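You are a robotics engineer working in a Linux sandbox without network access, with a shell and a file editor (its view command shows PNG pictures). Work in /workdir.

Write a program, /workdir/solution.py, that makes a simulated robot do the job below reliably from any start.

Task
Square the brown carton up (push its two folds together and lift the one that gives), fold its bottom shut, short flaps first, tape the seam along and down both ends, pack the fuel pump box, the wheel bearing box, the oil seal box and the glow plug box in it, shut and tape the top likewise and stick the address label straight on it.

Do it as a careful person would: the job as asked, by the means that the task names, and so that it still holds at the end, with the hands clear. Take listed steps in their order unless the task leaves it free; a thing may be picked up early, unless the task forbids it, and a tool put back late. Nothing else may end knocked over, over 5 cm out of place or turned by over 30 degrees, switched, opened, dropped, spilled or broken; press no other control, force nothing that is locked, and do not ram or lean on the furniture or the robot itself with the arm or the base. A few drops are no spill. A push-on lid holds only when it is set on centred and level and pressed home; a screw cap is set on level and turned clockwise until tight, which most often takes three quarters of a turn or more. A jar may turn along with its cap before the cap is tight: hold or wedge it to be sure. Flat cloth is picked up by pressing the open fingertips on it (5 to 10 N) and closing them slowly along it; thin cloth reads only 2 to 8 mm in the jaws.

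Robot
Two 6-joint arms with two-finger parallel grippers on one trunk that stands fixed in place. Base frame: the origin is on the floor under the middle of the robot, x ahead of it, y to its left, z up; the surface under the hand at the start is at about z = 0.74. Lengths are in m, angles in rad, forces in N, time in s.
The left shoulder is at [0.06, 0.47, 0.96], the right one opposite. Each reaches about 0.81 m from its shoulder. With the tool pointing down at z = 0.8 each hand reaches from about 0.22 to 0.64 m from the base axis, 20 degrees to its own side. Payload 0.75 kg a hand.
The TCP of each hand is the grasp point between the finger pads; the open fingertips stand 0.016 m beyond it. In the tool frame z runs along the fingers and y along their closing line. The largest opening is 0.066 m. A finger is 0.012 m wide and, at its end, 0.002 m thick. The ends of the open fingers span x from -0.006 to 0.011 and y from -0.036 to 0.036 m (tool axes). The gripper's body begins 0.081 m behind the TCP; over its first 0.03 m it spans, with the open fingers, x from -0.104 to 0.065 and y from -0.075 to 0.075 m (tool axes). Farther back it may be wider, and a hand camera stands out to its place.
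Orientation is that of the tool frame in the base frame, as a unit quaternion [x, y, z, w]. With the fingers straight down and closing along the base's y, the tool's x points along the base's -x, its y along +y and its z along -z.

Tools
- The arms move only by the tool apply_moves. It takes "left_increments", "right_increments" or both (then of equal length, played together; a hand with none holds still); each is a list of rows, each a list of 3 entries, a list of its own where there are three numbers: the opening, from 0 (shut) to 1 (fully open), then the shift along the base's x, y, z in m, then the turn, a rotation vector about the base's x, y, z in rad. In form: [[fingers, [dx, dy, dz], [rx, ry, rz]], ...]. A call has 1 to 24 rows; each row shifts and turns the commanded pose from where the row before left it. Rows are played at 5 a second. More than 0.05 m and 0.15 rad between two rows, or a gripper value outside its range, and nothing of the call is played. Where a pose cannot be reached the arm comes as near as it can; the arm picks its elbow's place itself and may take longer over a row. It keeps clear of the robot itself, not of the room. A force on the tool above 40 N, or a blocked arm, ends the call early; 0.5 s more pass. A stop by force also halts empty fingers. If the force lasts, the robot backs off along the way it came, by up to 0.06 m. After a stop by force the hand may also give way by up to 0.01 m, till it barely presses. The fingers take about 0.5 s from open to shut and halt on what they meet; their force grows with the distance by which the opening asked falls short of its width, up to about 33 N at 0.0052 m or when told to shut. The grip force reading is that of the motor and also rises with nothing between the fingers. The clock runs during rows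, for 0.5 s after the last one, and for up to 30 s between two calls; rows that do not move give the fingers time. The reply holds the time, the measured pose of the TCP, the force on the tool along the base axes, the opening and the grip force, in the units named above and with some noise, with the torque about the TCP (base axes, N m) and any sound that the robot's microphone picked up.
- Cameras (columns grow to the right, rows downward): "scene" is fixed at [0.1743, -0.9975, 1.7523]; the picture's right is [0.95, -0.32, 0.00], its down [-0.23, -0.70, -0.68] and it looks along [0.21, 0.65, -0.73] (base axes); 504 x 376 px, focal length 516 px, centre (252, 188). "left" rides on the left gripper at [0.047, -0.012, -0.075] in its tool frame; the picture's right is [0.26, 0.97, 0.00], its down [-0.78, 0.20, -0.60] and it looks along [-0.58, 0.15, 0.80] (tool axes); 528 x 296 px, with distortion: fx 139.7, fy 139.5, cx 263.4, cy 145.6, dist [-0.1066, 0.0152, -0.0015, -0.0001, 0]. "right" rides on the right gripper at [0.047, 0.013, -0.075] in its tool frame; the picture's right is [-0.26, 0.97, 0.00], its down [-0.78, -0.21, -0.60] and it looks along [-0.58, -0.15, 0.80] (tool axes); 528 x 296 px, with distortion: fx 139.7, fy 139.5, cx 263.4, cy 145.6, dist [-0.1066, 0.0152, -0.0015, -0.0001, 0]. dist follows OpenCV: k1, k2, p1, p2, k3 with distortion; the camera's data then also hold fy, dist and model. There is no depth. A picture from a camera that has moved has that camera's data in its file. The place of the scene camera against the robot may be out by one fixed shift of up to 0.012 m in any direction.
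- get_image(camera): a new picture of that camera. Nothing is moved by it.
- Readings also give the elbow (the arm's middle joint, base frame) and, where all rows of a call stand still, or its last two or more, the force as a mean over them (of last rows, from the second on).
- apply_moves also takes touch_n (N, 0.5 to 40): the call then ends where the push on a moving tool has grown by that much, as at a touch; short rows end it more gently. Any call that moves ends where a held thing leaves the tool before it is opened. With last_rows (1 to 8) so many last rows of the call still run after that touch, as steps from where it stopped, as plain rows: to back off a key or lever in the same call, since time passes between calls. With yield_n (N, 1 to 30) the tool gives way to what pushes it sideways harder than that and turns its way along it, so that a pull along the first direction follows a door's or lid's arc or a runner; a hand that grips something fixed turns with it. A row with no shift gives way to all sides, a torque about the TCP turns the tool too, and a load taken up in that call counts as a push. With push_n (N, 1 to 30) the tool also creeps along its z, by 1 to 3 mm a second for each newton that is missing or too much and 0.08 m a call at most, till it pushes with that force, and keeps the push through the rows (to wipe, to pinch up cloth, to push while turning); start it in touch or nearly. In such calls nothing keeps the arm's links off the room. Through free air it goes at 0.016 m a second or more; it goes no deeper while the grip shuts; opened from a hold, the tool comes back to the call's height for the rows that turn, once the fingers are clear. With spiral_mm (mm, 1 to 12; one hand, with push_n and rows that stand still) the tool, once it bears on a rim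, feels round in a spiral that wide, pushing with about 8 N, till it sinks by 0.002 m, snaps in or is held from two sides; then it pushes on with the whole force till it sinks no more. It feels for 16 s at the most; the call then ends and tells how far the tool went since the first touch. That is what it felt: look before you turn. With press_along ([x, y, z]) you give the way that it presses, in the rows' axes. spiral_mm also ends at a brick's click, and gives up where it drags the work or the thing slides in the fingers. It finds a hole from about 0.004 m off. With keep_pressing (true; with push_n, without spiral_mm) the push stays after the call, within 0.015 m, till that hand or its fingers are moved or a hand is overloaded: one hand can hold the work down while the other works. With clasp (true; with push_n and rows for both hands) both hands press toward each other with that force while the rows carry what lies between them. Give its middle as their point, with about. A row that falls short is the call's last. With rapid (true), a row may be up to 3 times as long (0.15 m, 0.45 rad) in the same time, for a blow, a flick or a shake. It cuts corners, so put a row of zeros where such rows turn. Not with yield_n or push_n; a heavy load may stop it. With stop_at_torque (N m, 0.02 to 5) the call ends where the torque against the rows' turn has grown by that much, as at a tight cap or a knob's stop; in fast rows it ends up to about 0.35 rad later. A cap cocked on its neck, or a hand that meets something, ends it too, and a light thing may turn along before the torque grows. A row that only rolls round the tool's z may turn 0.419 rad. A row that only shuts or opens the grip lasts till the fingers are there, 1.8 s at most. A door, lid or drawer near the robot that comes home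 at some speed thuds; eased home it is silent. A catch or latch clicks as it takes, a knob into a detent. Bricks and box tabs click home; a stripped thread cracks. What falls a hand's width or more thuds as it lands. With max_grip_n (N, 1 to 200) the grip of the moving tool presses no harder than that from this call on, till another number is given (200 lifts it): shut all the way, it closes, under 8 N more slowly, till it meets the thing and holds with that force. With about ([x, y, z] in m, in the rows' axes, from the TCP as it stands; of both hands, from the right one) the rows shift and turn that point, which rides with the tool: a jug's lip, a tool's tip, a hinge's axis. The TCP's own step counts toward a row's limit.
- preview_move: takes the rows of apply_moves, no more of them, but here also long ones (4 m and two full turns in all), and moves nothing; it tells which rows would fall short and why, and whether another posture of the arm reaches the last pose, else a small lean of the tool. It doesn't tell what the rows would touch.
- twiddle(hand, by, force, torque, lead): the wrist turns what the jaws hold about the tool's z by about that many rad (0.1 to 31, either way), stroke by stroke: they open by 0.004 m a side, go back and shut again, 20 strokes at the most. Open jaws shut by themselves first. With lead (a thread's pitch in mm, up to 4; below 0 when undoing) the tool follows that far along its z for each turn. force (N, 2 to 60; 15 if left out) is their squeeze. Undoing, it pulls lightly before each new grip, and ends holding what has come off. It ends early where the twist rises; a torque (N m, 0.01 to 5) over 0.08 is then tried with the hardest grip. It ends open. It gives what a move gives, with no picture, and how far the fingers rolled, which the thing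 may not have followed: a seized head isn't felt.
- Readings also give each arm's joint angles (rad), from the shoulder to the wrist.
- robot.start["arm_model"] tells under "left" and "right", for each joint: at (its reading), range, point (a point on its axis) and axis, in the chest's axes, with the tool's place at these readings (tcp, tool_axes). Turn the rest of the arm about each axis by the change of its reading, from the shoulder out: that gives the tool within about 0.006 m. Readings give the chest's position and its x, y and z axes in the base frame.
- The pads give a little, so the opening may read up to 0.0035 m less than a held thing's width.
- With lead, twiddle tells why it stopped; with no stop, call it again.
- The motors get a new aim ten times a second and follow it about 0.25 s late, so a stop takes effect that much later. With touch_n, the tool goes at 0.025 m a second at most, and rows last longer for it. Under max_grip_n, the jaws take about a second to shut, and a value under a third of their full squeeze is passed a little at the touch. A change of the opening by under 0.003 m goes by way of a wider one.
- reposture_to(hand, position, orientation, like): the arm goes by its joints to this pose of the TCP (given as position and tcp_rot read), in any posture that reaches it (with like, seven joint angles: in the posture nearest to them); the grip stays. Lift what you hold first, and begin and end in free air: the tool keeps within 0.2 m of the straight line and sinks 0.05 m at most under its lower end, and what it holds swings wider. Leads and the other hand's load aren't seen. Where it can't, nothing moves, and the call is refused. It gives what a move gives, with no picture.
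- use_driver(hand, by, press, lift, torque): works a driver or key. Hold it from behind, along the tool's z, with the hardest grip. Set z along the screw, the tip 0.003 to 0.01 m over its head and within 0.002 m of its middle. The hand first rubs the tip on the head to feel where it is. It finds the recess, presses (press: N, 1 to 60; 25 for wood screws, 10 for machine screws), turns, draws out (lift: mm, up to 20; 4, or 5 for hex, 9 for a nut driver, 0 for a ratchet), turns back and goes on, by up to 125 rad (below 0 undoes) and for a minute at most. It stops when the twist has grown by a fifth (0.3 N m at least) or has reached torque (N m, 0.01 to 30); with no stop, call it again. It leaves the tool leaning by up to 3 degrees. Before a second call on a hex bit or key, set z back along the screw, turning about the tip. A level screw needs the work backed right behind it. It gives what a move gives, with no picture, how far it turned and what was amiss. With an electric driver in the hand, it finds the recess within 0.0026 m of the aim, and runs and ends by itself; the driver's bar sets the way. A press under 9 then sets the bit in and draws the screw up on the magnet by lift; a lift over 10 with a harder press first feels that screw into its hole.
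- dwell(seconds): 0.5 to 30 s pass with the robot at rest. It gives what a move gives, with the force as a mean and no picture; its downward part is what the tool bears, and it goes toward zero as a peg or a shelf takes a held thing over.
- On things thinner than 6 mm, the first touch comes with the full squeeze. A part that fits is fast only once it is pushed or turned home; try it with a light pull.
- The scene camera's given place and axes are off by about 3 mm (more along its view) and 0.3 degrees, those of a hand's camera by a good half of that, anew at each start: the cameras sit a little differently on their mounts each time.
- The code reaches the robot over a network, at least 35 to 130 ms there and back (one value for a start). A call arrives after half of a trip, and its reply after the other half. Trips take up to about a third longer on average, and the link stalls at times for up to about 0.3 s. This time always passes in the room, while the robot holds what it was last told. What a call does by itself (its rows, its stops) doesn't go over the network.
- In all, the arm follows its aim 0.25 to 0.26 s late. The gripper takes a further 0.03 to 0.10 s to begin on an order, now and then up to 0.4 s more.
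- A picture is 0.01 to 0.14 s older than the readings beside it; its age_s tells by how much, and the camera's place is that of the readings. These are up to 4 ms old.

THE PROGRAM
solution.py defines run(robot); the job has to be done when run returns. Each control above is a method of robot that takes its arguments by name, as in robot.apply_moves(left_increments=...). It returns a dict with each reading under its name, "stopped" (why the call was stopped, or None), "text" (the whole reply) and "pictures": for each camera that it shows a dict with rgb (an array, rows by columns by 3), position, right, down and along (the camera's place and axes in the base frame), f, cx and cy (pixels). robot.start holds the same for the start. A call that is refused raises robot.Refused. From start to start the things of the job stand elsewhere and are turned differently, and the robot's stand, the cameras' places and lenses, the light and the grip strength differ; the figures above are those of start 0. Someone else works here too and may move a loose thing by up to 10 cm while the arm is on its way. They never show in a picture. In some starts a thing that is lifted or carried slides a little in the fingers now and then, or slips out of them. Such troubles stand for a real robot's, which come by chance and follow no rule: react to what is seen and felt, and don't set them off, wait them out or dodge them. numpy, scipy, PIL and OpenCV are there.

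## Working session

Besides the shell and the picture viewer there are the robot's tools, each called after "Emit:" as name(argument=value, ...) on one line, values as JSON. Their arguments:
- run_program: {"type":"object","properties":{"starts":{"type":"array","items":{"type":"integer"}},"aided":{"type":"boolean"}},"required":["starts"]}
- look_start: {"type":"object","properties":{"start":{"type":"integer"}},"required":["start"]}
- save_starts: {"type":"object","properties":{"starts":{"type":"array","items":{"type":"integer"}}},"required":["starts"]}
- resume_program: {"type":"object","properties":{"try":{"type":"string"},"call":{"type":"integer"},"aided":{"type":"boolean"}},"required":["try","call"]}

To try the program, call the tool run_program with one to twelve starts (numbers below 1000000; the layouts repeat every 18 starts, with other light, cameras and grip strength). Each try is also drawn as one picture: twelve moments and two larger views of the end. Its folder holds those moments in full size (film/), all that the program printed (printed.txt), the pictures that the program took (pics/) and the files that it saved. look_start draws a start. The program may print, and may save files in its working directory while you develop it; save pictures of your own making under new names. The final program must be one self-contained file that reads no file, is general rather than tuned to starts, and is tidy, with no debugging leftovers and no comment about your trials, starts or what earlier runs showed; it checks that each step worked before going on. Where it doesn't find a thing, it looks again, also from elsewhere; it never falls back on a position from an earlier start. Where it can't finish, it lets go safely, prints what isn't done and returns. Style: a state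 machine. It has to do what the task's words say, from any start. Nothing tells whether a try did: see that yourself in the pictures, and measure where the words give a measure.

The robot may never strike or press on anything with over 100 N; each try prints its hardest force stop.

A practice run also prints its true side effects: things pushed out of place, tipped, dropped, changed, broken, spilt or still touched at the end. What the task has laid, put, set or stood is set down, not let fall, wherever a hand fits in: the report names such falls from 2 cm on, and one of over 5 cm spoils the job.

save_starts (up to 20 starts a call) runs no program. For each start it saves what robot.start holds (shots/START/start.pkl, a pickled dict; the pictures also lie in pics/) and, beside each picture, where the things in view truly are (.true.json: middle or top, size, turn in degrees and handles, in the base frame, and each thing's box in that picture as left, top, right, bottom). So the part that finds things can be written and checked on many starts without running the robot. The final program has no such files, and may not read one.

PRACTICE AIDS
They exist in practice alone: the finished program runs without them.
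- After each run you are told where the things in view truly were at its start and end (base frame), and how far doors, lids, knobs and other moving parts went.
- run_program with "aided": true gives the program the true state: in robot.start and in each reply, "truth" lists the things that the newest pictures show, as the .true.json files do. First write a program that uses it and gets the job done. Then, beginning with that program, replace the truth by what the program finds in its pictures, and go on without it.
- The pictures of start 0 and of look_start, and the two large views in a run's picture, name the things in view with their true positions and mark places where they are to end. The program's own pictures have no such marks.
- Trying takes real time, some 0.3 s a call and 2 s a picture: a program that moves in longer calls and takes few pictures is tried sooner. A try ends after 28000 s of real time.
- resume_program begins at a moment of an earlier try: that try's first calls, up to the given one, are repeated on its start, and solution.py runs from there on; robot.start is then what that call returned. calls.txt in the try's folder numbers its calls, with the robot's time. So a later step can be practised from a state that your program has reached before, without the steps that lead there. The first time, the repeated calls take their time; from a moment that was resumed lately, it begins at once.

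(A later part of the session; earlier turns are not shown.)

```bash
cd /workdir; cat src/40_things.py
```

```text
# ---------------------------------------------------------------- the things of the job

BENCH = 0.74
BOXES = {"fuel pump box": ("red", (0.085, 0.052, 0.04)),
         "wheel bearing box": ("blue", (0.056, 0.056, 0.024)),
         "oil seal box": ("green", (0.052, 0.052, 0.032)),
         "glow plug box": ("yellow", (0.095, 0.028, 0.028))}


def block_faces(frame, size):
    sides = (axes(frame) * size).T
    corner = place(frame) - sides.sum(0) / 2
    return np.array([(corner + sides[i] * k, sides[i - 1], sides[i - 2]) for i in range(3) for k in (0, 1)])


def block_edges(frame, size):
    sides = (axes(frame) * size).T
    corner = place(frame) - sides.sum(0) / 2
    return np.array([corner + sides[i - 1] * j + sides[i - 2] * k + np.outer((0, 1), sides[i])
                     for i in range(3) for j in (0, 1) for k in (0, 1)])


def outline(corners):
    return np.stack([corners, np.roll(corners, -1, 0)], 1)


def circle(centre, radius, count=14):
    return outline(np.array([centre + heading(360 * k / count) * radius for k in range(count)]))


def patch(width, depth, centre=(0, 0), count=4):
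    """Points all over a rectangle."""
    share = (np.arange(count) + 0.5) / count - 0.5
    return np.array([(a * width, b * depth) for a in share for b in share]) + centre


def border(width, depth, centre=(0, 0), count=5):
    """Points along the sides of a rectangle."""
    share = np.linspace(-0.5, 0.5, count)
    return np.array([(a * width, b * depth) for a in share for b in share if 0.5 in (abs(a), abs(b))]) + centre


class Thing(Unknown):
    """Something that stands on a level surface: its numbers are x, y and its turn.

    parts: middle and size of the blocks that cover it.
    probes: colour, height, points and weight of the spots by which it is recognised."""
    symmetry, parts, probes = 360, (), ()

    def __init__(self, name):
        super().__init__(np.zeros(3))
        self.name, self.floor, self.found = name, BENCH, False

    def frame(self):
        return pose((*self.x[:2], self.floor), yawed(self.x[2]))

    def blocks(self):
        return [(self.frame() @ pose(centre), vec(*size)) for centre, size in self.parts]

    def edges(self):
        return np.concatenate([block_edges(*block) for block in self.blocks()])

    def faces(self):
        return np.concatenate([block_faces(*block) for block in self.blocks()])


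class Box(Thing):
    def __init__(self, name):
        super().__init__(name)
        colour, size = BOXES[name]
        self.size, self.parts = vec(*size), [((0, 0, size[2] / 2), size)]
        self.symmetry = 90 if size[0] == size[1] else 180
        self.probes = [(colour, size[2] * 0.7, patch(*size[:2]), 1.3),
                       (colour, size[2] * 0.7, border(size[0] + 0.024, size[1] + 0.024), -1.0)]


class FlatCarton(Thing):
    """x runs from the fold of the upper short wall to the other fold, y toward the top flaps."""
    parts = [((0, 0, 0.0045), (0.367, 0.2516, 0.009))]
    probes = [("tan", 0.008, np.vstack([patch(0.33, 0.2), border(0.35, 0.23, count=8)]), 1.0),
              ("tan", 0.008, border(0.4, 0.28, count=8), -1.0)]

    def edges(self):
        top = outline(np.array([(-0.1835, -0.1258, 0.0065), (0.184, -0.1258, 0.014),
                                (0.184, 0.1258, 0.014), (-0.1835, 0.1258, 0.0065)]))
        slots = [[(x, k * 0.052, 0.01), (x, k * 0.123, 0.01)] for x in (-0.0375, -0.0313) for k in (1, -1)]
        return apply(self.frame(), np.concatenate([top, top * FLAT, slots]))

    def faces(self):
        return block_faces(self.frame() @ pose(Z * 0.003), vec(0.367, 0.25, 0.006))


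class Feeder(Thing):
    """The label on its feeder. The origin lies under the label's middle; its free edge is at -y."""
    LABEL = vec(0.076, 0.114)
    HEIGHT = 0.075
    parts = [((0, 0.03, 0.036), (0.119, 0.106, 0.072)), ((0, 0, HEIGHT), (*LABEL, 0.001))]
    probes = [("white", HEIGHT, patch(*LABEL), 1.0), ("white", HEIGHT, border(0.1, 0.14), -1.0),
              ("dark", 0.07, np.vstack([patch(0.01, 0.06, (x, 0)) for x in (-0.05, 0.05)]), 0.3)]

    def edges(self):
        label = np.array([(i, j, 0) for i, j in ((1, 1), (1, -1), (-1, -1), (-1, 1))]) * (*self.LABEL, 0) / 2
        casing = np.delete(block_edges(*self.blocks()[0]), 2, 0)
        return np.concatenate([casing, apply(self.frame(), outline(label + Z * self.HEIGHT))])


class Leaflet(Thing):
    """A sheet that leans back toward +y."""
    parts = [((0, 0.0126 * k, 0.022 + 0.044 * k), (0.42, 0.193 - 0.0252 * k, 0.044)) for k in range(6)]
    SHEET = np.array([(-0.21, -0.0965, 0), (0.21, -0.0965, 0), (0.21, 0.055, 0.262), (-0.21, 0.055, 0.262)])
    probes = [("white", 0.015, patch(0.41, 0, (0, -0.089), 6), 0.5),
              ("white", 0.13, patch(0.41, 0, (0, -0.021), 6), 0.5),
              ("brown", 0.0, patch(0.41, 0.02, (0, -0.115), 6), 0.5),
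              ("white", 0.03, np.array([(-0.24, -0.08), (0.24, -0.08)]), -0.4)]

    def edges(self):
        return apply(self.frame(), outline(self.SHEET))

    def faces(self):
        a, b, _, d = apply(self.frame(), self.SHEET)
        return np.array([(a, b - a, d - a)])


class Gun(Thing):
    """The tape gun on its side: x runs to its nose, and the roller stands out toward -y."""
    HANDLE, ROLL, ROLLER = vec(-0.0865, -0.017, 0.029), vec(0.0378, 0.009, 0.029), vec(0.142, -0.051, 0.029)
    parts = [(HANDLE, (0.129, 0.0215, 0.031)), (ROLL, (0.11, 0.11, 0.05)), ((0.125, -0.035, 0.029), (0.058, 0.056, 0.056))]
    probes = [("red", 0.04, patch(0.12, 0.014, HANDLE[:2]), 0.5), ("red", 0.054, patch(0.04, 0.04, ROLL[:2]), 0.4),
              ("orange", 0.053, circle(ROLL, 0.047)[:, 0, :2], 0.4), ("red", 0.04, border(0.15, 0.06, HANDLE[:2]), -0.4)]

    def edges(self):
        rings = [circle(self.ROLL + Z * 0.024, 0.055), circle(self.ROLL + Z * 0.024, 0.0377)]
        return np.concatenate([block_edges(*self.blocks()[0]), apply(self.frame(), np.concatenate(rings))])

    def faces(self):
        core = block_faces(self.frame() @ pose(self.ROLL), vec(0.085, 0.085, 0.046))
        return np.concatenate([block_faces(*self.blocks()[0]), core])


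LEFT, NEAR, RIGHT, FAR = range(4)
UPPER, LOWER = 0, 1
LENGTH, WIDTH, CARD, FLAP = 0.22, 0.15, 0.0035, 0.076
HINGES = vec(0.0505, 0.047, 0.0505, 0.047)


class Carton(Unknown):
    """The carton as four hinged walls with eight flaps.

    Its x runs along the LEFT wall toward the NEAR one, its z toward the UPPER flaps.
    Numbers: a shift and a turn of its frame, the angle between LEFT and FAR, the flaps' angles."""
    name, floor = "carton", None

    def __init__(self, frame, corner):
        super().__init__(np.r_[np.zeros(6), corner, np.zeros(8)])
        self.base = frame

    def frame(self):
        return turned(shifted(self.base, self.x[:3]), spin(rad(self.x[3:6])), place(self.base) + self.x[:3])

    def put(self, frame):
        self.base, self.x[:6] = frame, 0

    @property
    def flaps(self):
        return self.x[7:].reshape(2, 4)

    def walls(self):
        """For each wall its middle, its direction, its outward normal and its length."""
        frame, slant = self.frame(), heading(self.x[6])
        along = np.array([X, slant, -X, -slant]) @ axes(frame).T
        out = np.cross(along, frame[:3, 2])
        lengths = vec(LENGTH, WIDTH, LENGTH, WIDTH)
        middles = place(frame) + np.roll(along * lengths[:, None], 1, 0) / 2 + out * CARD / 2
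        return middles, along, out, lengths

    def flap_point(self, wall, reach=FLAP, along=0.0, angle=None, end=UPPER):
        middles, directions, out, _ = self.walls()
        up = self.frame()[:3, 2] * (1 - 2 * end)
        angle = rad(self.flaps[end, wall] if angle is None else angle)
        return (middles[wall] + directions[wall] * along + up * HINGES[wall]
                + (up * np.cos(angle) - out[wall] * np.sin(angle)) * reach)

    def faces(self):
        middles, along, out, lengths = self.walls()
        up, angles = self.frame()[:3, 2], rad(self.flaps)[..., None]
        full, narrow = along * (lengths[:, None] + CARD), along * (lengths[:, None] - 0.004)
        faces = [np.stack([middles - full / 2 - np.outer(HINGES, up), full, np.outer(HINGES, up) * 2], 1)]
        for end, way in enumerate((up, -up)):
            reach = (way * np.cos(angles[end]) - out * np.sin(angles[end])) * FLAP
            faces.append(np.stack([middles - narrow / 2 + np.outer(HINGES, way), narrow, reach], 1))
        return np.concatenate(faces)

    def edges(self):
        """Four wall corners, then for each flap its hinge, its two sides and its rim."""
        corner, a, b = self.faces().swapaxes(0, 1)
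        sides = [(corner, corner + a), (corner, corner + b), (corner + a, corner + a + b), (corner + b, corner + a + b)]
        sides = np.array(sides).transpose(2, 0, 1, 3)
        return np.concatenate([sides[:4, 1], sides[4:].reshape(-1, 2, 3)])

    def blocks(self):
        corner, a, b = self.faces().swapaxes(0, 1)
        frames = [pose(c + (p + q) / 2, np.column_stack([unit(p), unit(q), unit(np.cross(p, q))]))
                  for c, p, q in zip(corner, a, b)]
        return [(frame, vec(norm(p), norm(q), 0.008)) for frame, p, q in zip(frames, a, b)]


def top_view(shots, colour, grid):
    """How much of a colour the pictures show at each point of a grid."""
    values, seen = np.array([shot.look_at(shot.colour(colour), grid) for shot in shots], np.float32).swapaxes(0, 1)
    return ((values * seen).sum(0) + 0.05) / (seen.sum(0) + 0.2)


def sightings(thing, shots, others, centre, radius, cell=0.004):
    """For each turn of a thing, the place where its colours suit best, the best first."""
    steps = np.arange(-radius - 0.25, radius + 0.25, cell)
    x, y = np.meshgrid(centre[0] + steps[(centre[0] + steps > 0.05) & (centre[0] + steps < 1.0)], centre[1] + steps)
    views = [top_view(shots, colour, np.dstack([x, y, np.full_like(x, thing.floor + height)]))
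             for colour, height, _, _ in thing.probes]
    allowed = (np.hypot(x - centre[0], y - centre[1]) < radius) & (x > 0.2) & (x < 0.92)
    for frame, size in (block for other in others if other.floor == thing.floor for block in other.blocks()):
        local = apply(inv(frame), np.dstack([x, y, x]))
        allowed &= (np.abs(local[..., :2]) > size[:2] / 2 + min(thing.parts[0][1][:2]) * 0.4).any(2)
    found = []
    for turn in np.arange(0, thing.symmetry, 6.0):
        match = 0
        for view, (_, _, points, weight) in zip(views, thing.probes):
            cells = np.rint(points @ yawed(turn)[:2, :2].T / cell).astype(int)
            half = np.abs(cells).max()
            kernel = np.zeros((2 * half + 1,) * 2, np.float32)
            np.add.at(kernel, (cells[:, 1] + half, cells[:, 0] + half), weight / len(cells))
            match = match + cv2.filter2D(view, -1, kernel, borderType=cv2.BORDER_REPLICATE)
        best = np.argmax(np.where(allowed, match, -9))
        found.append((float(match.flat[best]), vec(x.flat[best], y.flat[best], turn)))
    return sorted(found, key=lambda sighting: -sighting[0])


def locate(thing, shots, others=(), centre=(0.5, -0.15), radius=0.62):
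    """Finds a thing by its colours and lays it on its edges. Tells whether it was found."""
    before, trials = thing.x.copy(), []
    apart = 20 if isinstance(thing, Box) else 100
    for match, x in sightings(thing, shots, others, centre, radius):
        if match > 0.35 and len(trials) < 6 and all(abs(wrap(x[2] - t[1], thing.symmetry)) > apart for t in trials):
            thing.x = x.copy()
            thing.believe(vec(0.008, 0.008, 8 if isinstance(thing, Box) else 4))
            support = fit([thing], shots, [thing], (10,), others).support()
            trials.append((min(match, 1) ** 0.25 * support.sum() / (len(support) + 5), x[2], thing.x.copy()))
    thing.quality, _, x = max(trials, key=lambda trial: trial[0], default=(0, 0, before))
    thing.x = x if thing.quality > 0.33 else before
    return thing.quality > 0.33


def calibrate(rig, things, shots):
    """Finds the things, and with them the errors of the joints' readings and of the cameras' mounts."""
    carton, scene = things[0], [shot for shot in shots if not shot.side]
    hands = [shot for shot in shots if shot.side]
    carton.found = locate(carton, scene) or locate(carton, hands)
    if not carton.found:
        return
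    carton.believe(vec(0.012, 0.012, 1))
    for arm in rig.arms:
        fit([carton], [shot for shot in hands if shot.side == arm.side], [carton, arm.offsets], (26, 12))
    plays, offsets = [shot.play for shot in hands], [arm.offsets for arm in rig.arms]
    fit([carton], hands, [carton, *offsets], (14,))
    fit([carton], scene, [rig.mounts["scene"]], (14,))
    for thing in things[1:]:
        thing.found = locate(thing, shots, [other for other in things if other.found and other is not thing])
    known = [thing for thing in things if thing.found]
    for thing in known:
        thing.believe(vec(0.02, 0.02, 5))
    fit(known, shots, [*known, *offsets], (8,))
    for _ in range(3):
        evidence = fit(known, shots, [*known, *offsets, *plays, *rig.mounts.values()], ())
    return evidence
```

```bash
cd /workdir/dev; cat harness.py offl.py mk2.sh show.sh tile.py x1.py x2.py layouts.py dry.py
```

```text
# ======== DEV HARNESS ========
import pickle, os, builtins, time, traceback, json, sys
_LOG=open('log.txt','w')
def log(*a): builtins.print(*a,file=_LOG,flush=True)
def fm(v,d=0): return '('+','.join(f'{x:.{d}f}' for x in v)+')'
def mm(v): return fm(np.asarray(v)*1000)
class Spy:
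    def __init__(s,robot,n=0):
        s.r=robot; s.n=n; s.start=robot.start; s.Refused=robot.Refused; s.last=robot.start; s.truth={}; s.rig=None; s.calls=[]; s.verbose=False
        s.note(robot.start)
    def note(s,r):
        s.fresh={t['name']:t for t in r.get('truth',[]) or []}; s.truth.update(s.fresh)
    def __getattr__(s,name):
        f=getattr(s.r,name)
        def call(**k):
            try: r=f(**k)
            except s.Refused as e: log('   REFUSED',name,str(e)[:200]); raise
            s.n+=1
            if name=='get_image':
                s.note(r); c=k['camera']
                pickle.dump((c,r['pictures'][c],r.get('truth'),{a:v for a,v in s.last.items() if a not in('pictures','truth')}),open(f'p{s.n:04d}.pkl','wb'))
            else:
                s.last=r
                for l in r['text'].split('\n'):
                    if not re.match(r"(time_s|left_|right_|chest |(left|right) joints allow|heard: rip)",l): log(f'      NOTE #{s.n}',l[:220])
                if s.rig:
                    for a in s.rig.arms:
                        if name=='reposture_to' and k['hand']==a.side or a.side+'_increments' in k:
                            s.calls.append((s.n,name,a.side,a.command,a.trend.copy(),a.trim.copy(),a.aim_q-a.offsets.x,dict(a.loads),np.delete(r[a.side+'_joint angles'],2),r[a.side+'_contact_force'],r[a.side+'_torque'],r['time_s']))
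            return r
        return call
def show(tag,*arms):
    for a in arms:
        sh,sw=difference(a.aim,a.frame); log(f'{tag} #{SPY.n} {a.side[0]} {mm(place(a.frame))} e{mm(sh)} r{fm(deg(sw))} F{fm(a.force)} w{a.width*1000:.1f} lee{leeway(a.q):.2f}')
class _P(pickle.Pickler):
    def persistent_id(s,o):
        if isinstance(o,Spy): return 'SPY'
        if isinstance(o,type) and globals().get(o.__name__) is o: return o.__name__
class _U(pickle.Unpickler):
    def persistent_load(s,n): return globals()[n]
WALLS=('front','right','back','left')
def terr(t):
    n={'tape gun':'red tape gun'}.get(t.name,t.name); d=SPY.truth.get(n)
    if isinstance(t,FlatCarton):
        if 'brown carton back wall' not in SPY.truth or 'brown carton left wall' not in SPY.truth: return '?'
        a,b=[np.array(SPY.truth[f'brown carton {n} wall']['centre']) for n in('left','back')]; u=unit((b-a)*FLAT); x=vec(*(a+u*0.11)[:2],azimuth(u))
    elif d is None: return '?'
    else: x=vec(*d['centre'][:2],d['yaw'])
    return '(%.0f,%.0f,%.0f)'%(*(t.x-x)[:2]*1000,wrap((t.x-x)[2],t.symmetry))
def true_carton(things,guess=None):
    """true carton in its own numbering: UPPER = bottom flaps"""
    from scipy.optimize import least_squares
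    c=Carton(np.eye(4),SPY.__dict__.get('th',2.0)); c.x[7:]=SPY.__dict__.get('fl',0); parts=[]
    for n,t in things.items():
        w=n.split()
        if n=='brown carton' and 'centre' in t: parts.append((0,None,t))
        elif n.startswith('brown carton') and 'now' in t:
            k=WALLS.index(w[2])
            if w[3]=='wall': parts.append((k,None,t)); c.x[6]=180-t['now'] if k==2 else t['now']
            else: e=int(w[3]=='top'); parts.append((k,e,t)); c.flaps[e,k]=t['now']
    SPY.th,SPY.fl=c.x[6],c.x[7:].copy()
    if len(parts)<3: return None
    def res(x):
        c.put(pose(x[:3],spin(x[3:]))); m=c.walls()[0]
        return np.concatenate([(m[k] if e is None else c.flap_point(k,FLAP/2,end=e))-t['centre'] for k,e,t in parts])
    best=min((least_squares(res,np.r_[parts[0][2]['centre'],r]) for r in (vec(1.2,-1.2,-1.2),vec(0,0,2.5),vec(1.5,2.6,0))),key=lambda r:r.cost); res(best.x); c.n=len(parts)
    return c
def cstr(c):
    f=c.frame(); return f"o{mm(place(f))} az{azimuth(f[:3,0]):.0f} w{fm(f[:3,2],2)} th{c.x[6]:.0f} U{fm(c.flaps[0])} L{fm(c.flaps[1])}"
def truth(tag='',*cams):
    d={}
    for c in cams or ('scene',): SPY.get_image(camera=c); d.update(SPY.fresh)
    c=true_carton(d); log(f'   TRUTH {tag} #{SPY.n}',c and cstr(c)); return c
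def mark(job,state):
    with open(f'job_{SPY.n}.pkl','wb') as f: _P(f).dump((job,state,SPY.truth))
    log(f"=== {state} at call {SPY.n} t={SPY.last['time_s']:.0f} cpu={time.process_time()-T0:.0f}")
    pickle.dump(SPY.calls,open('calls.pkl','wb'))
def begin(robot):
    global SPY,T0
    T0=time.process_time(); SPY=Spy(robot)
    if os.path.exists('/workdir/dev/resume.txt'):
        t,n=open('/workdir/dev/resume.txt').read().split(); SPY.n=int(n)
        job,state,SPY.truth=_U(open(f'/workdir/runs/{t}/job_{n}.pkl','rb')).load()
    else:
        pickle.dump(robot.start,open('start.pkl','wb')); job,state=Job(SPY),'survey'
    SPY.rig=job.rig; return job,state
def report(job):
    log('  ',' '.join(f"{t.name[:4]} {getattr(t,'quality',0):.2f}{terr(t)}" for t in job.things)); log('  ',*[fm(deg(a.offsets.x),1) for a in job.rig.arms])
import glob,json,pickle,sys,time,os
exec(''.join(open(f).read() for f in sorted(glob.glob('/workdir/src/[1-5]*.py'))))
def fm(v,d=0): return '('+','.join(f'{x:.{d}f}' for x in v)+')'
def mm(v): return fm(np.asarray(v)*1000)
class Fake:
    def __init__(s,st): s.start=st
def mkrig(rd): return Rig(Fake(rd),lambda:[])
def mkshot(rig,cam,pic,rd): rig.read(rd); return rig.shot(cam,pic)
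def truth_of(k):
    th={}
    for g in glob.glob(f'/workdir/shots/{k%18}/pics/*.true.json'):
        t=json.load(open(g)); t=t.get('things',t)
        for x in t: th[x['name']]=x
    return th
def true_x(thing,th):
    if isinstance(thing,FlatCarton):
        if 'brown carton back wall' in th and 'brown carton left wall' in th:
            a,b=[np.array(th[f'brown carton {n} wall']['centre']) for n in('left','back')]; u=unit((b-a)*FLAT)
            return vec(*(a+u*0.11)[:2],azimuth(u))
        t=th.get('brown carton')
        return t and vec(*(np.array(t['centre'])+heading(t['yaw'])*0.075)[:2],t['yaw'])
    t=th.get(thing.name)
    return t and vec(*t['centre'][:2],t['yaw'])
def err(thing,th):
    t=true_x(thing,th)
    return '?' if t is None else '(%.0f,%.0f,%.0f)'%(*(thing.x-t)[:2]*1000,wrap((thing.x-t)[2],thing.symmetry))
def draw(shot,things,name,sc=2,others=()):
    ev=Evidence(things,[shot],[],5,others); im=cv2.resize(shot.rgb[...,::-1],None,fx=sc,fy=sc,interpolation=cv2.INTER_CUBIC)
    for u,s in zip(ev.pixels,ev.support() if len(ev.edge) else []): cv2.circle(im,tuple(np.round((u+0.5)*sc-0.5).astype(int)),1,(0,255,0) if s>0.5 else (255,0,255),-1)
    cv2.imwrite(name,im)
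def load(run): return [(int(os.path.basename(f)[1:5]),*pickle.load(open(f,'rb'))) for f in sorted(glob.glob(f'/workdir/runs/{run}/p0*.pkl'))]
def everything(): return [FlatCarton('carton'),Gun('red tape gun'),Leaflet('leaflet'),Feeder('address label'),*map(Box,BOXES)]
#!/bin/bash
# mk2.sh exp.py [try call]
cd /workdir; cat src/[0-9]*.py dev/harness.py dev/$1 > solution.py; python3 -m py_compile solution.py
if [ -n "$2" ]; then echo "$2 $3" > dev/resume.txt; else rm -f dev/resume.txt; fi
#!/bin/bash
cat $(/workdir/dev/last.sh)/log.txt | cut -c1-${2:-170} | tail -n ${1:-80}; tail -n 4 $(/workdir/dev/last.sh)/printed.txt | cut -c1-200
#!/usr/bin/env python3
import sys,cv2,numpy as np,os
# tile.py out cols scale files...
out,cols,sc=sys.argv[1],int(sys.argv[2]),float(sys.argv[3])
ims=[]
for f in sys.argv[4:]:
    crop=None
    if '@' in f: f,c=f.split('@'); crop=list(map(int,c.split(',')))
    im=cv2.imread(f)
    if crop: im=im[crop[1]:crop[3],crop[0]:crop[2]]
    im=cv2.resize(im,None,fx=sc,fy=sc,interpolation=cv2.INTER_CUBIC if sc>1 else cv2.INTER_AREA)
    cv2.putText(im,os.path.basename(f)[:-4],(3,14),0,0.5,(0,255,255),1)
    ims.append(im)
h=max(i.shape[0] for i in ims); w=max(i.shape[1] for i in ims)
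rows=(len(ims)+cols-1)//cols
g=np.zeros((rows*h,cols*w,3),np.uint8)
for k,im in enumerate(ims): g[k//cols*h:k//cols*h+im.shape[0],k%cols*w:k%cols*w+im.shape[1]]=im
cv2.imwrite('/workdir/v/'+out+'.png',g)
def run(robot):
    global SPY
    SPY=Spy(robot)
    pickle.dump(robot.start,open('start.pkl','wb'))
    rig=Rig(SPY,lambda:[(pose((0.5,0,0.77)),vec(0.7,1.6,0.1)),(pose((0.72,-0.2,0.87)),vec(0.3,0.8,0.28))]); SPY.rig=rig
    L,R=rig.arms
    try:
        R.travel(pose((0.40,-0.50,1.0),leaning(0,0))); show('gun',R); rig.shot('right')
        for p,t in [((0.36,0.14,0.98),(0,0,0)),((0.36,0.08,0.93),(-60,40,0)),((0.33,0.10,0.97),(-70,55,90)),((0.33,0.16,0.92),(-20,45,0)),((0.38,0.10,0.92),(-90,0,0)),((0.36,0.0,1.0),(-90,30,180))]:
            t0=SPY.last['time_s']; L.travel(pose(p,leaning(*t))); show(f'L {SPY.last["time_s"]-t0:.1f}',L); rig.shot('left')
        L.settle(); show('settled',L)
        L.travel(pose((0.30,0.42,1.0),leaning(0,0))); rig.shot('scene')
        for p,t in [((0.40,-0.22,1.02),(0,0,0)),((0.38,-0.05,0.93),(30,10,0)),((0.36,-0.12,0.94),(60,45,0)),((0.38,-0.16,0.96),(90,0,0)),((0.40,-0.25,0.98),(150,15,0)),((0.36,-0.3,0.96),(-60,10,0))]:
            t0=SPY.last['time_s']; R.travel(pose(p,leaning(*t))); show(f'R {SPY.last["time_s"]-t0:.1f}',R); rig.shot('right')
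        R.settle(); show('settled',R); rig.shot('scene')
    finally: pickle.dump(SPY.calls,open('calls.pkl','wb'))
def run(robot):
    job,state=begin(robot); L,R=job.rig.arms
    if state=='survey': job.survey(); report(job); mark(job,'square_up')
    F=job.flat.frame(); u=F[:3,0]; al=azimuth(u)
    A=apply(F,vec(-0.1835,0,0)); C=apply(F,vec(0.184,0,0))
    RL=leaning(al+25,45,90); RR=leaning(al+180,25,90); RL=facing(RL,-X); RR=facing(RR,-X)
    pl=lambda d,z: lower_tip_at(A+u*d+Z*z,RL,1); pr=lambda d,z: lower_tip_at(C-u*d+Z*z,RR,1)
    L.travel(pl(-0.012,0.09),pl(0,0)); R.travel(pr(-0.012,0.1),pr(0,0),pr(0.05,0.1))
    job.rig.move({L:[pl(-0.012,0.012)],R:[pr(-0.012,0.012)]}); L.settle(); R.settle()
    for a in (L,R): a.feel(-Z,0.03); show('down',a); a.shift(place(a.frame)-place(a.aim)+Z*0.001)
    job.rig.move({L:[shifted(L.aim,u*0.012)],R:[shifted(R.aim,-u*0.012)]},0.03); show('at',L,R); truth('at'); mark(job,'at')
    for f in (8,16,24,30):
        for a,s in ((L,1),(R,-1)): a.loads['press']=(-u*s*f+(Z*2 if a is L else 0),Z*0.016)
        job.rig.play({L:[L.aim_q]*3,R:[R.aim_q]*3}); show(f,L,R); truth(f)
        if f==16: R.shift(Z*0.02,0.03); show('up',L,R); truth('up')
    for i in range(3):
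        R.shift(Z*0.02,0.03); show('up',L,R); truth('up')
    mark(job,'end')
import sys,json,glob; sys.path.insert(0,'/workdir/dev')
from cam import *
P=[];res=0.003
x0,x1,y0,y1=0.15,0.8,-0.75,0.42
for k in range(18):
    f=glob.glob(f'shots/{k}/pics/*scene.png')[0]; im,c=load(f)
    o=topview(im,c,0.74,x0,x1,y0,y1,res,grid=0)
    px=lambda p:(int((y1-p[1])/res),int((x1-p[0])/res))
    th={}
    for g in glob.glob(f'shots/{k}/pics/*.true.json'):
        t=json.load(open(g)); t=t.get('things',t)
        for x in t: th[x['name']]=x
    for n,x in th.items():
        if 'size' in x and 'centre' in x and 'carton' not in n:
            a=np.radians(x['yaw']); u=np.array([np.cos(a),np.sin(a)]); v=np.array([-u[1],u[0]]); s=x['size']
            cv2.polylines(o,[np.array([px(np.array(x['centre'][:2])+u*i*s[0]/2+v*j*s[1]/2) for i,j in((1,1),(1,-1),(-1,-1),(-1,1))])],True,(255,255,0),1)
    for y in(0,): cv2.line(o,px((x0,y)),px((x1,y)),(0,255,0),1)
    for x in(0.3,0.5): cv2.line(o,px((x,y0)),px((x,y1)),(0,255,0),1)
    cv2.putText(o,str(k),(3,16),0,0.6,(0,255,255),2); P.append(cv2.copyMakeBorder(o,1,1,1,1,0))
while len(P)%4: P.append(P[0]*0)
cv2.imwrite('v/out.png',np.vstack([np.hstack(P[i:i+4]) for i in range(0,len(P),4)]))
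"""kinematic dry run of solution.py: python dry.py START"""
import sys,os,pickle,numpy as np
sys.path.insert(0,'/workdir'); os.makedirs('/tmp/dry',exist_ok=True); os.chdir('/tmp/dry')
import solution as S
class Fake:
    class Refused(Exception): pass
    def __init__(s,k):
        s.start=pickle.load(open(f'/workdir/shots/{k}/start.pkl','rb'))
        s.q={h:S.six(s.start[h+'_joint angles']) for h in('left','right')}
        s.c={h:list(S.fk(h,s.q[h])) for h in s.q}; s.g={h:1.0 for h in s.q}; s.n=0
    def rep(s):
        r={'stopped':None,'text':'time_s','pictures':{},'truth':[]}
        for h in s.q:
            p,R=s.c[h]; r[h+'_position']=p.tolist(); r[h+'_tcp_rot']=S.Rot.from_matrix(R).as_quat().tolist()
            low=(p+R[:,2]*0.016)[2]-abs(R[2,1])*0.033*s.g[h]
            r[h+'_contact_force']=r[h+'_mean force']=[0,0,max(0,0.742-low)*1600]; r[h+'_gripper_width']=0.066*s.g[h]; r[h+'_finger_force']=0; r[h+'_torque']=[0,0,0]
            r[h+'_joint angles']=np.insert(s.q[h],2,0).tolist()
        return r
    def apply_moves(s,**kw):
        s.n+=1
        for h in s.q:
            rows=kw.get(h+'_increments') or []
            assert len(rows)<=24
            for g,d,r in rows:
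                assert np.linalg.norm(d)<=0.05 and np.linalg.norm(r)<=0.15,(d,r)
                s.c[h]=[s.c[h][0]+d,S.mat(r)@s.c[h][1]]; s.g[h]=g
                q=S.ik_near(h,*s.c[h],s.q[h])
                if q is None or S.margin(q)<0: print('call',s.n,h,'FALLS SHORT',np.round(s.c[h][0],3),None if q is None else np.round(q,2)); break
                s.q[h]=q
        return s.rep()
    def reposture_to(s,hand,position,orientation,like):
        s.n+=1; s.q[hand]=S.six(like); s.c[hand]=list(S.fk(hand,s.q[hand])); return s.rep()
    def get_image(s,camera): s.n+=1; return s.rep()
    def dwell(s,seconds): s.n+=1; return s.rep()
f=Fake(int(sys.argv[1])); S.run(f); print('calls',f.n); os.system("grep -E 'PATH|NO IK| J ' log.txt | head -20")
```

```bash
cd /workdir/dev; cat lib1.py s1.py s2.py s3.py
```

```text
import time, pickle, cv2, re, glob, builtins, os
from scipy.optimize import least_squares
_LOG=open('log.txt','w')
def print(*a,**k): builtins.print(*a,file=_LOG,flush=True,**k)
DOWN=np.array([[-1.,0,0],[0,1,0],[0,0,-1]]); X,Y,Z=np.eye(3); rad=np.radians; deg=np.degrees
def V(*a): return np.array(a,float)
def rv(R): return Rot.from_matrix(R).as_rotvec()
def mat(v): return Rot.from_rotvec(v).as_matrix()
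def unit(v):
    v=np.asarray(v,float); return v/np.linalg.norm(v)
def frame(z,y):
    z=unit(z); y=np.asarray(y,float); y=unit(y-z*(y@z)); return np.column_stack([np.cross(y,z),y,z])
def fm(v,d=0): return '('+','.join(f'{x:.{d}f}' for x in v)+')'
def mm(v): return fm(np.asarray(v)*1000)
def tool(az,tilt,roll=0.0): return Rz(rad(az))@Ry(-rad(tilt))@DOWN@Rz(rad(roll))
def hdir(az): return V(np.cos(rad(az)),np.sin(rad(az)),0)
def tip(p,R): return np.asarray(p,float)-R[:,2]*0.016
def low(p,R,g=1.0):
    y=R[:,1]*(1 if R[2,1]<0 else -1)
    return np.asarray(p,float)-R[:,2]*0.016-y*0.033*g
def ik_near(side,p,R,q0):
    s=SIGN[side]; w=np.asarray(p)-R[:,2]*HAND-SH[side]
    az=np.arctan2(w[1],w[0]); r=np.hypot(w[0],w[1]); d=np.linalg.norm(w)
    c=(d*d-UP*UP-FORE*FORE)/(2*UP*FORE)
    if abs(c)>1: return None
    b=np.arccos(c); a=np.arctan2(r,w[2])-np.arctan2(FORE*np.sin(b),UP+FORE*np.cos(b))
    q1=a-OFF; q2=b+OFF
    M=(Rz(az)@Ry(q1+q2)).T@R
    best=None
    for sg in (1,-1):
        q4=sg*np.arccos(np.clip(M[2,2],-1,1))
        q3=np.arctan2(sg*M[1,2],sg*M[0,2]); q5=np.arctan2(sg*M[2,1],-sg*M[2,0])
        q=np.array([s*az,q1,q2,s*q3,q4,s*q5]); q=q0+(q-q0+np.pi)%(2*np.pi)-np.pi
        if best is None or np.abs(q-q0).sum()<np.abs(best-q0).sum(): best=q
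    return best
def margin(q): return min((q-LIM[:,0]).min(),(LIM[:,1]-q).min(),abs(q[4]),q[2]-OFF)
def follow(side,q,poses):
    """least margin along straight moves through poses, and the last joints"""
    m=9.0; p0,R0=fk(side,q)
    for p1,R1,*_ in poses:
        dr=rv(R1@R0.T); n=int(max(1,np.linalg.norm(p1-p0)/0.02,np.linalg.norm(dr)/0.06))
        for i in range(1,n+1):
            q2=ik_near(side,p0+(p1-p0)*i/n,mat(dr*i/n)@R0,q)
            if q2 is None: return -1.0,q
            if np.abs(q2-q).max()>0.6: return -2.0,q2
            q=q2; m=min(m,margin(q))
            if m<0: return m,q
        p0,R0=p1,R1
    return m,q
class Bot:
    def __init__(s,robot):
        s.r=robot; s.last=robot.start; s.n=0; s.quiet=False; s.ctx={}
        s.cmd={h:list(s.meas(h)) for h in ('left','right')}
        s.grip={h:min(1.0,s.last[h+'_gripper_width']/0.066) for h in ('left','right')}
        s.hist=[]
        if os.path.exists('/workdir/dev/resume.txt'):
            t,n=open('/workdir/dev/resume.txt').read().split(); s.n=int(n)
            s.hist=[h for h in pickle.load(open(f'/workdir/runs/{t}/states.pkl','rb')) if h[0]<=s.n]
            _,s.cmd,s.grip,s.ctx,s.last=pickle.loads(pickle.dumps(s.hist[-1]))
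    def save(s):
        s.hist.append(pickle.loads(pickle.dumps((s.n,s.cmd,s.grip,s.ctx,{k:v for k,v in s.last.items() if k not in('pictures','truth')}))))
        pickle.dump(s.hist,open('states.pkl','wb'))
    def mark(s,name): s.save(); print(f'=== {name} at call {s.n}')
    def meas(s,h): return np.array(s.last[h+'_position']),Rot.from_quat(s.last[h+'_tcp_rot']).as_matrix()
    def q(s,h): return six(s.last[h+'_joint angles'])
    def F(s,h): return np.array(s.last[h+'_contact_force'])
    def width(s,h): return s.last[h+'_gripper_width']
    def move(s,step=0.04,turn=0.14,tag='',hold=0,**kw):
        """each hand: one target (p,R,g) or a list of them"""
        tg={h:kw.pop(h) for h in ('left','right') if h in kw}
        for h in tg:
            out=[]; cur=[*s.cmd[h],s.grip[h]]
            for t in (tg[h] if isinstance(tg[h],list) else [tg[h]]):
                t=list(t)+[None]*2; cur=[c if v is None else (np.asarray(v,float) if i<2 else v) for i,(c,v) in enumerate(zip(cur,t))]; out.append(cur)
            tg[h]=out
            m,q=follow(h,s.q(h),out)
            if m<0.05: print('   PATH',tag,h,round(m,2),fm(q,2))
        k=max(len(t) for t in tg.values()); rows={h:[] for h in tg}; prev={h:[*s.cmd[h],s.grip[h]] for h in tg}
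        for j in range(k):
            nx={h:t[min(j,len(t)-1)] for h,t in tg.items()}
            d={h:(nx[h][0]-prev[h][0],rv(nx[h][1]@prev[h][1].T)) for h in tg}
            n=int(max(max(1,np.ceil(np.linalg.norm(a)/step),np.ceil(np.linalg.norm(b)/turn)) for a,b in d.values()))
            for h in tg: rows[h]+=[[float(prev[h][2]+(nx[h][2]-prev[h][2])*(i+1)/n),(d[h][0]/n).tolist(),(d[h][1]/n).tolist()] for i in range(n)]
            prev=nx
        for h in tg: rows[h]+=[[float(prev[h][2]),[0,0,0],[0,0,0]]]*hold
        for i in range(0,len(rows[h]),24):
            s.last=s.r.apply_moves(**{h+'_increments':rows[h][i:i+24] for h in tg},**kw)
            s.n+=1; s.notes()
            if s.last['stopped']: break
        for h,t in prev.items():
            s.cmd[h]=[t[0],t[1]]; s.grip[h]=t[2]
            p,R=s.meas(h)
            if not s.quiet: print(f"{tag} #{s.n} {h[0]} {mm(p)} e{mm(p-t[0])} r{fm(deg(rv(R@t[1].T)))} F{fm(s.F(h))} w{s.width(h)*1000:.1f} {s.last['stopped'] or ''}")
            if s.last['stopped'] or any(k.startswith(h+' hand out of reach') for k in s.last): s.cmd[h]=[p,R]
        s.save()
        if any('out of reach' in k for k in s.last): raise RuntimeError('short')
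        return s.last
    def by(s,h,d,g=None,**kw): return s.move(**{h:(s.cmd[h][0]+d,None,g)},**kw)
    def notes(s):
        for l in s.last['text'].split('\n'):
            if not re.match(r"(time_s|left_|right_|chest |(left|right) joints allow)",l): print('      NOTE',l[:200])
    def pic(s,c):
        r=s.r.get_image(camera=c); s.n+=1; s.save()
        pickle.dump((c,r['pictures'][c],r.get('truth'),{k:v for k,v in s.last.items() if k not in('pictures','truth')}),open(f'p{s.n:04d}.pkl','wb'))
        return r
    def goto(s,h,poses,g=None,tag=''):
        """joint move to poses[0] in a posture from which the rest can be followed"""
        p,R=poses[0][:2]
        c=[(min(follow(h,q,poses[1:])[0],margin(q),0.4)-0.01*np.abs(q-s.q(h)).sum(),q) for q in ik(h,p,R)]
        if not c: print('   NO IK',h,mm(p)); raise RuntimeError('no ik')
        m,q=max(c,key=lambda t:t[0])
        s.last=s.r.reposture_to(hand=h,position=[float(v) for v in p],orientation=Rot.from_matrix(R).as_quat().tolist(),like=np.insert(q,2,0).tolist()); s.n+=1; s.notes()
        s.cmd[h]=[np.asarray(p,float),R]; s.save()
        print(f"{tag} #{s.n} {h[0]} J {mm(s.meas(h)[0])} e{mm(s.meas(h)[0]-p)} q{fm(s.q(h),2)} margin {m:.2f}")
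        if g is not None and g!=s.grip[h]: s.move(**{h:(None,None,g)})
    def settle(s,n=4,tol=0.001,tag='',**tg):
        """drive the measured pose to the target"""
        qt,s.quiet=s.quiet,True
        for i in range(n):
            e={h:(t[0]-s.meas(h)[0],rv(t[1]@s.meas(h)[1].T)) for h,t in tg.items()}
            if all(np.abs(a).max()<tol and np.abs(b).max()<0.02 for a,b in e.values()): break
            s.move(**{h:(s.cmd[h][0]+a*0.8,mat(b*0.5)@s.cmd[h][1]) for h,(a,b) in e.items()})
        s.quiet=qt
        for h,t in tg.items(): print(f"{tag} #{s.n} {h[0]} settled {i} off{mm(s.meas(h)[0]-t[0])} r{fm(deg(rv(s.meas(h)[1]@t[1].T)))} F{fm(s.F(h))}")
    def feel(s,h,d=-Z,step=0.004,lim=6.0,n=20):
        qt,s.quiet=s.quiet,True
        for i in range(n):
            s.by(h,d*step)
            if -s.F(h)@d>lim: break
        s.quiet=qt; print(f'feel #{s.n}',h,mm(s.meas(h)[0]),'e',mm(s.meas(h)[0]-s.cmd[h][0]),fm(s.F(h)))
LONG,SHORT,T,FLAP=0.22,0.15,0.0035,0.076
WALLS=('front','right','back','left'); HALF={'front':0.0505,'back':0.0505,'left':0.047,'right':0.047}
class Carton:
    """o: middle; R: columns u (A to B), n, w (toward the bottom flaps)"""
    def __init__(s,o,R,th,fl=None): s.o,s.R,s.th,s.fl=o,R,th,fl or {}
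    def corner(s,k,w=0.0):
        e=V(np.cos(rad(s.th)),np.sin(rad(s.th)),0)*SHORT/2; a=X*LONG/2
        return s.o+s.R@([-a-e,a-e,a+e,-a+e]['ABCD'.index(k) if isinstance(k,str) else k%4]+Z*w)
    def wall(s,n):
        i=WALLS.index(n); P,Q=s.corner(i),s.corner(i+1); e=unit(Q-P); out=np.cross(e,s.R[:,2])
        return (P+Q)/2+out*T/2,e,out
    def flap(s,n,end,r=FLAP,a=None,along=0.0):
        c,e,out=s.wall(n); w=s.R[:,2]*(1 if end=='bottom' else -1); a=rad(s.fl.get((n,end),0.0) if a is None else a)
        return c+w*HALF[n]+(w*np.cos(a)-out*np.sin(a))*r+e*along
def truth(b,tag='',cams=('scene',)):
    d={}
    for c in cams: d.update({t['name']:t for t in b.pic(c).get('truth',[])})
    b.things=d; old=b.ctx.get('c'); fl=dict(old[3]) if old else {}; th=old[2] if old else 2.0
    parts=[]
    for n,t in d.items():
        w=n.split()
        if n=='brown carton': parts.append(('front',None,t))
        elif n.startswith('brown carton') and 'now' in t:
            if w[3]=='wall': parts.append((w[2],None,t)); th=180-t['now'] if w[2]=='back' else t['now']
            else: parts.append((w[2],w[3],t)); fl[w[2],w[3]]=t['now']
    if not parts: print('   no carton seen'); return Carton(*old) if old else None
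    def res(x):
        c=Carton(x[:3],mat(x[3:]),th,fl); r=[]
        for n,end,t in parts:
            r+=list((c.wall(n)[0] if end is None else c.flap(n,end,FLAP/2))-t['centre'])
        return r
    best=min((least_squares(res,np.r_[parts[0][2]['centre'],rv(R0)]) for R0 in ([old[1]] if old else [])+[np.column_stack([-Y,Z,-X]),np.column_stack([-Y,X,Z])]),key=lambda r:r.cost)
    c=Carton(best.x[:3],mat(best.x[3:]),th,fl); b.ctx['c']=(c.o,c.R,th,fl); b.save()
    print(f"   TRUTH {tag} #{b.n} o{mm(c.o)} u{fm(c.R[:,0],2)} az{deg(np.arctan2(c.R[1,0],c.R[0,0])):.0f} w{fm(c.R[:,2],2)} th={th:.1f} "+' '.join(f'{n[0]}{e[0]}={a:.0f}' for (n,e),a in sorted(fl.items()) if abs(a)>0.7)+f' [{len(parts)} {np.abs(best.fun).max()*1000:.0f}]')
    return c
def axes(al,inc):
    u=hdir(al); ax=hdir(al+90); w=-ax*np.cos(rad(inc))+Z*np.sin(rad(inc)); return np.column_stack([u,np.cross(w,u),w])
def flaphand(A,psi,cam=-1):
    u,n,w=A.T; z=-w*np.cos(rad(psi))-u*np.sin(rad(psi)); R=frame(z,n)
    return R if R[:,0]@u*cam>0 else frame(z,-n)
def azim(v): return deg(np.arctan2(v[1],v[0]))

DQ={'left':rad([1.8,1.0,-0.8,-3.9,-0.7,-0.1]),'right':rad([0.5,0.5,-0.6,-0.5,-0.8,-1.8])}
def cmdpose(h,p,R,q):
    q=ik_near(h,p,R,q); return fk(h,q-DQ[h])
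def truepose(b,h): return fk(h,b.q(h)+DQ[h])
def st_stand0(b,al,cx,cy):
    c=Carton(*b.ctx['c'])
    A=axes(al,90); dR=A@c.R.T
    p,R=b.cmd['right']; o=V(cx,cy,0.74+0.1265+0.02)
    b.move(right=(o+dR@(p-c.o),dR@R),step=0.02,turn=0.06); c=truth(b,'above')
    b.by('right',-Z*(c.o[2]-0.8665-0.004),step=0.005); b.feel('right',step=0.003,lim=3,n=6)
    b.move(right=(None,None,0.4),hold=2); b.by('right',Z*0.07); c=truth(b,'stood',('scene','right')); b.mark('stood')
def st_short(b,end='bottom'):
    c=Carton(*b.ctx['c']); u=c.R[:,0]; al=azim(u)
    R={'left':tool(al,28,0),'right':tool(al+180,10,0)}; N={'left':'left','right':'right'}
    H={h:c.flap(N[h],end,0) for h in R}; I={'left':u,'right':-u}
    P=lambda h,x,z: tip(H[h]+I[h]*x+Z*z,R[h])
    for h in ('right','left'): b.goto(h,[(P(h,-0.035,0.12),R[h]),(P(h,-0.03,0.06),R[h]),(P(h,0.05,-0.01),R[h])],1.0)
    b.move(**{h:(P(h,-0.025,0.062),) for h in R}); b.settle(n=1,**{h:(P(h,-0.025,0.058),R[h]) for h in R})
    off={h:b.cmd[h][0]-b.meas(h)[0] for h in R}
    go=lambda *xz,step=0.01: b.move(step=step,**{h:[(P(h,x,z)+off[h],) for x,z in xz] for h in R})
    go((0.02,0.05)); truth(b,'20')
    go((0.04,0.035)); truth(b,'50',('scene','right'))
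    go((0.045,0.0)); truth(b,'90'); b.mark('90')
    go((0.045,0.07),step=0.02); truth(b,'free')
    for x,z in ((0.04,-0.015),(0.025,-0.025)):
        go((x,0.03),(x,z)); truth(b,f'{x} {z}'); print('   tips',[mm(b.meas(h)[0]-P(h,0,0)) for h in R])
        go((x,0.06),step=0.02); truth(b,'free')
    b.mark('short folded')
def st_turn(b,al,cx,cy,end='bottom',wall='back'):
    c=Carton(*b.ctx['c']); a0=azim(c.R[:,0]); a0=(a0-al+180)%360-180+al
    E=c.flap(wall,end,FLAP-0.014); R=tool(a0+180,0); o=V(cx,cy,c.o[2])
    def at(f,dz):
        D=Rz(rad((al-a0)*f)); return (c.o+(o-c.o)*f+D@(E-c.o)+Z*dz,D@R)
    path=[at(f,0.05) for f in np.linspace(0,1,5)]
    b.goto('right',[(E+Z*0.07,R),(E,R)]+path,0.5)
    b.settle(right=(E+Z*0.04,R),n=1); b.by('right',-Z*0.04,step=0.015); b.settle(right=(E,R),n=1); off=b.cmd['right'][0]-E
    b.move(right=(None,None,0.0),hold=2)
    b.move(right=[(p+off,R_) for p,R_ in path+[at(1,0.012)]],step=0.02,turn=0.08); b.feel('right',step=0.003,lim=3,n=9)
    b.move(right=(None,None,0.4),hold=2); b.by('right',Z*0.08); truth(b,'turned',('scene','right')); b.mark('turned')
def rake(b,n,end='bottom',t=30,h='right',side=None,along=0.0):
    c=Carton(*b.ctx['c']); H=c.flap(n,end,0,along=along); i=-c.wall(n)[2]; i=unit(i*[1,1,0]); short=n in('left','right')
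    a0=rad(c.fl.get((n,end),0)); ex,ez=76*np.sin(a0),76*np.cos(a0)
    R=frame(-Z*np.cos(rad(t))-i*np.sin(rad(t)),i)
    if R[:,0]@(Y if side is None else side)<0: R=R@Rz(np.pi)
    P=lambda x,z: tip(H+i*x/1000+Z*z/1000,R)
    b.goto(h,[(P(ex-20,115),R),(P(-20,60),R),(P(45,30),R),(P(45,-20),R)],0.0)
    b.quiet=True
    b.move(**{h:(P(ex-20,85),)}); b.settle(n=1,**{h:(P(ex-20,80),R)}); b.feel(h,lim=4)
    off=b.cmd[h][0]-P(ex-20,64)
    go=lambda *xz,step=0.008: b.move(step=step,**{h:[(P(x,z)+off,) for x,z in xz]})
    b.quiet=False
    go((ex-18,60),(8,53)); truth(b,'20')
    go((28,42),(45,28)); truth(b,'53')
    if short: go((53,13),(55,-2),(40,-10),(20,-16)); truth(b,'deep')
    else: go((53,13),(55,-4)); truth(b,'90')
    b.last=b.r.dwell(seconds=5); b.n+=1
    go((35,120),step=0.03); truth(b,'free'); b.mark('raked '+n)
def side_hand(az,tilt,camdir):
    R=tool(az,tilt,90)
    return R if R[:,0]@camdir>0 else R@Rz(np.pi)
def st_long1(b,end='bottom'):
    c=Carton(*b.ctx['c']); n='front' if c.wall('front')[2][1]>0 else 'back'
    e=c.R[:,0]*np.sign(c.R[0,0]); i=-c.wall(n)[2]; i=unit(i*[1,1,0])
    M=(c.flap('left',end)+c.flap('right',end))/2+i*0.03; zh=c.flap('left',end,0)[2]
    R=frame(-Z,e); R=R if R[1,0]>0 else R@Rz(np.pi)
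    H=c.flap(n,end,0)-e*0.05
    L=lambda x,z,t: (tip(H+i*x/1000+Z*z/1000,side_hand(-80,t,X)),side_hand(-80,t,X))
    b.goto('left',[L(-30,130,88),L(20,90,88),L(70,50,70),L(60,0,55)],0.0)
    b.goto('right',[(tip(M+Z*0.1,R),R),(tip(M-Z*0.04,R),R)],0.3)
    b.move(right=(tip(M+Z*0.01,R),)); b.settle(right=(tip(M-Z*0.012,R),R),n=2)
    b.move(right=(None,None,1.0),hold=2); truth(b,'spread',('scene','right'))
    b.by('right',-Z*(M[2]-zh+0.002),0.88,step=0.005); truth(b,'both down',('scene','right')); b.mark('both down')
    b.move(left=L(20,115,88)); b.settle(left=L(20,105,88),n=1); b.feel('left',lim=4); off=b.cmd['left'][0]-L(20,86,88)[0]
    go=lambda *p,step=0.008: b.move(step=step,left=[(L(*q)[0]+off,L(*q)[1]) for q in p])
    go((22,76,88),(48,66,85)); truth(b,'20')
    go((66,44,75)); truth(b,'45'); b.mark('45')
    b.move(right=(None,None,0.3),hold=1); b.by('right',Z*0.12+i*0.05); truth(b,'out')
    go((70,10,65),(66,-16,58)); truth(b,'90'); b.last=b.r.dwell(seconds=5); b.n+=1
    go((40,90,65),step=0.03); truth(b,'free'); b.mark('long1')
def st_bar(b,end='bottom',along=-0.06,press=0.028):
    c=Carton(*b.ctx['c']); e=c.R[:,0]*np.sign(c.R[0,0])
    S=(c.flap('front',end,0)+c.flap('back',end,0))/2+e*along
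    R=side_hand(-80,62,X); P=lambda z: tip(S+hdir(-80)*0.022+Z*z,R)
    b.goto('left',[(P(0.09),R),(P(-0.02),R)],0.0)
    b.move(left=(P(0.065),)); b.settle(left=(P(0.055),R),n=1)
    b.by('left',-Z*(0.05+press),step=0.008); truth(b,'bar',('scene','left')); b.mark('bar')
ROLLER=V(0.142,-0.051,0.0); HANDLE=V(-0.0934,-0.017,0)
def gunaxes(gam,way=-1,az=0.0):
    """X to the nose, Y trailing; gam: the handle's lean toward the travel"""
    t=hdir(az)*way; x=-Z*np.cos(rad(gam))-t*np.sin(rad(gam)); y=-t*np.cos(rad(gam))+Z*np.sin(rad(gam))
    return np.column_stack([x,y,np.cross(x,y)])
def guninfo(b,tag='',cams=('scene',),fit=True):
    c=truth(b,tag,cams); p,R=b.meas('right')
    for n,t in b.things.items():
        if n=='red tape gun':
            o=np.array(t['centre']); G0=R@b.ctx['G'][1]
            def res(x):
                G=mat(x)@G0; return np.r_[(o+G@HANDLE-t['handles'][0])*1000,(deg(np.arccos(G[2,2]))-t['tilt'])*1.5,x*2]
            G=mat(least_squares(res,np.zeros(3)).x)@G0
            if fit: b.ctx['G']=(R.T@(o+G@ROLLER-p),R.T@G); b.save()
            print(f"   GUN roller {mm(o+G@ROLLER)} X{fm(G[:,0],2)} Z{fm(G[:,2],2)} in hand {mm(R.T@(o+G@ROLLER-p))} pivot {deg(np.arcsin((R.T@G)[2,0])):.0f} T{fm(b.last['right_torque'],2)}")
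        elif 'tape' in n: print('   TAPE',t)
    return c
def gunpose(b,p,G):
    o,A=b.ctx['G']; R=G@A.T; return (np.asarray(p)-R@o,R)
```

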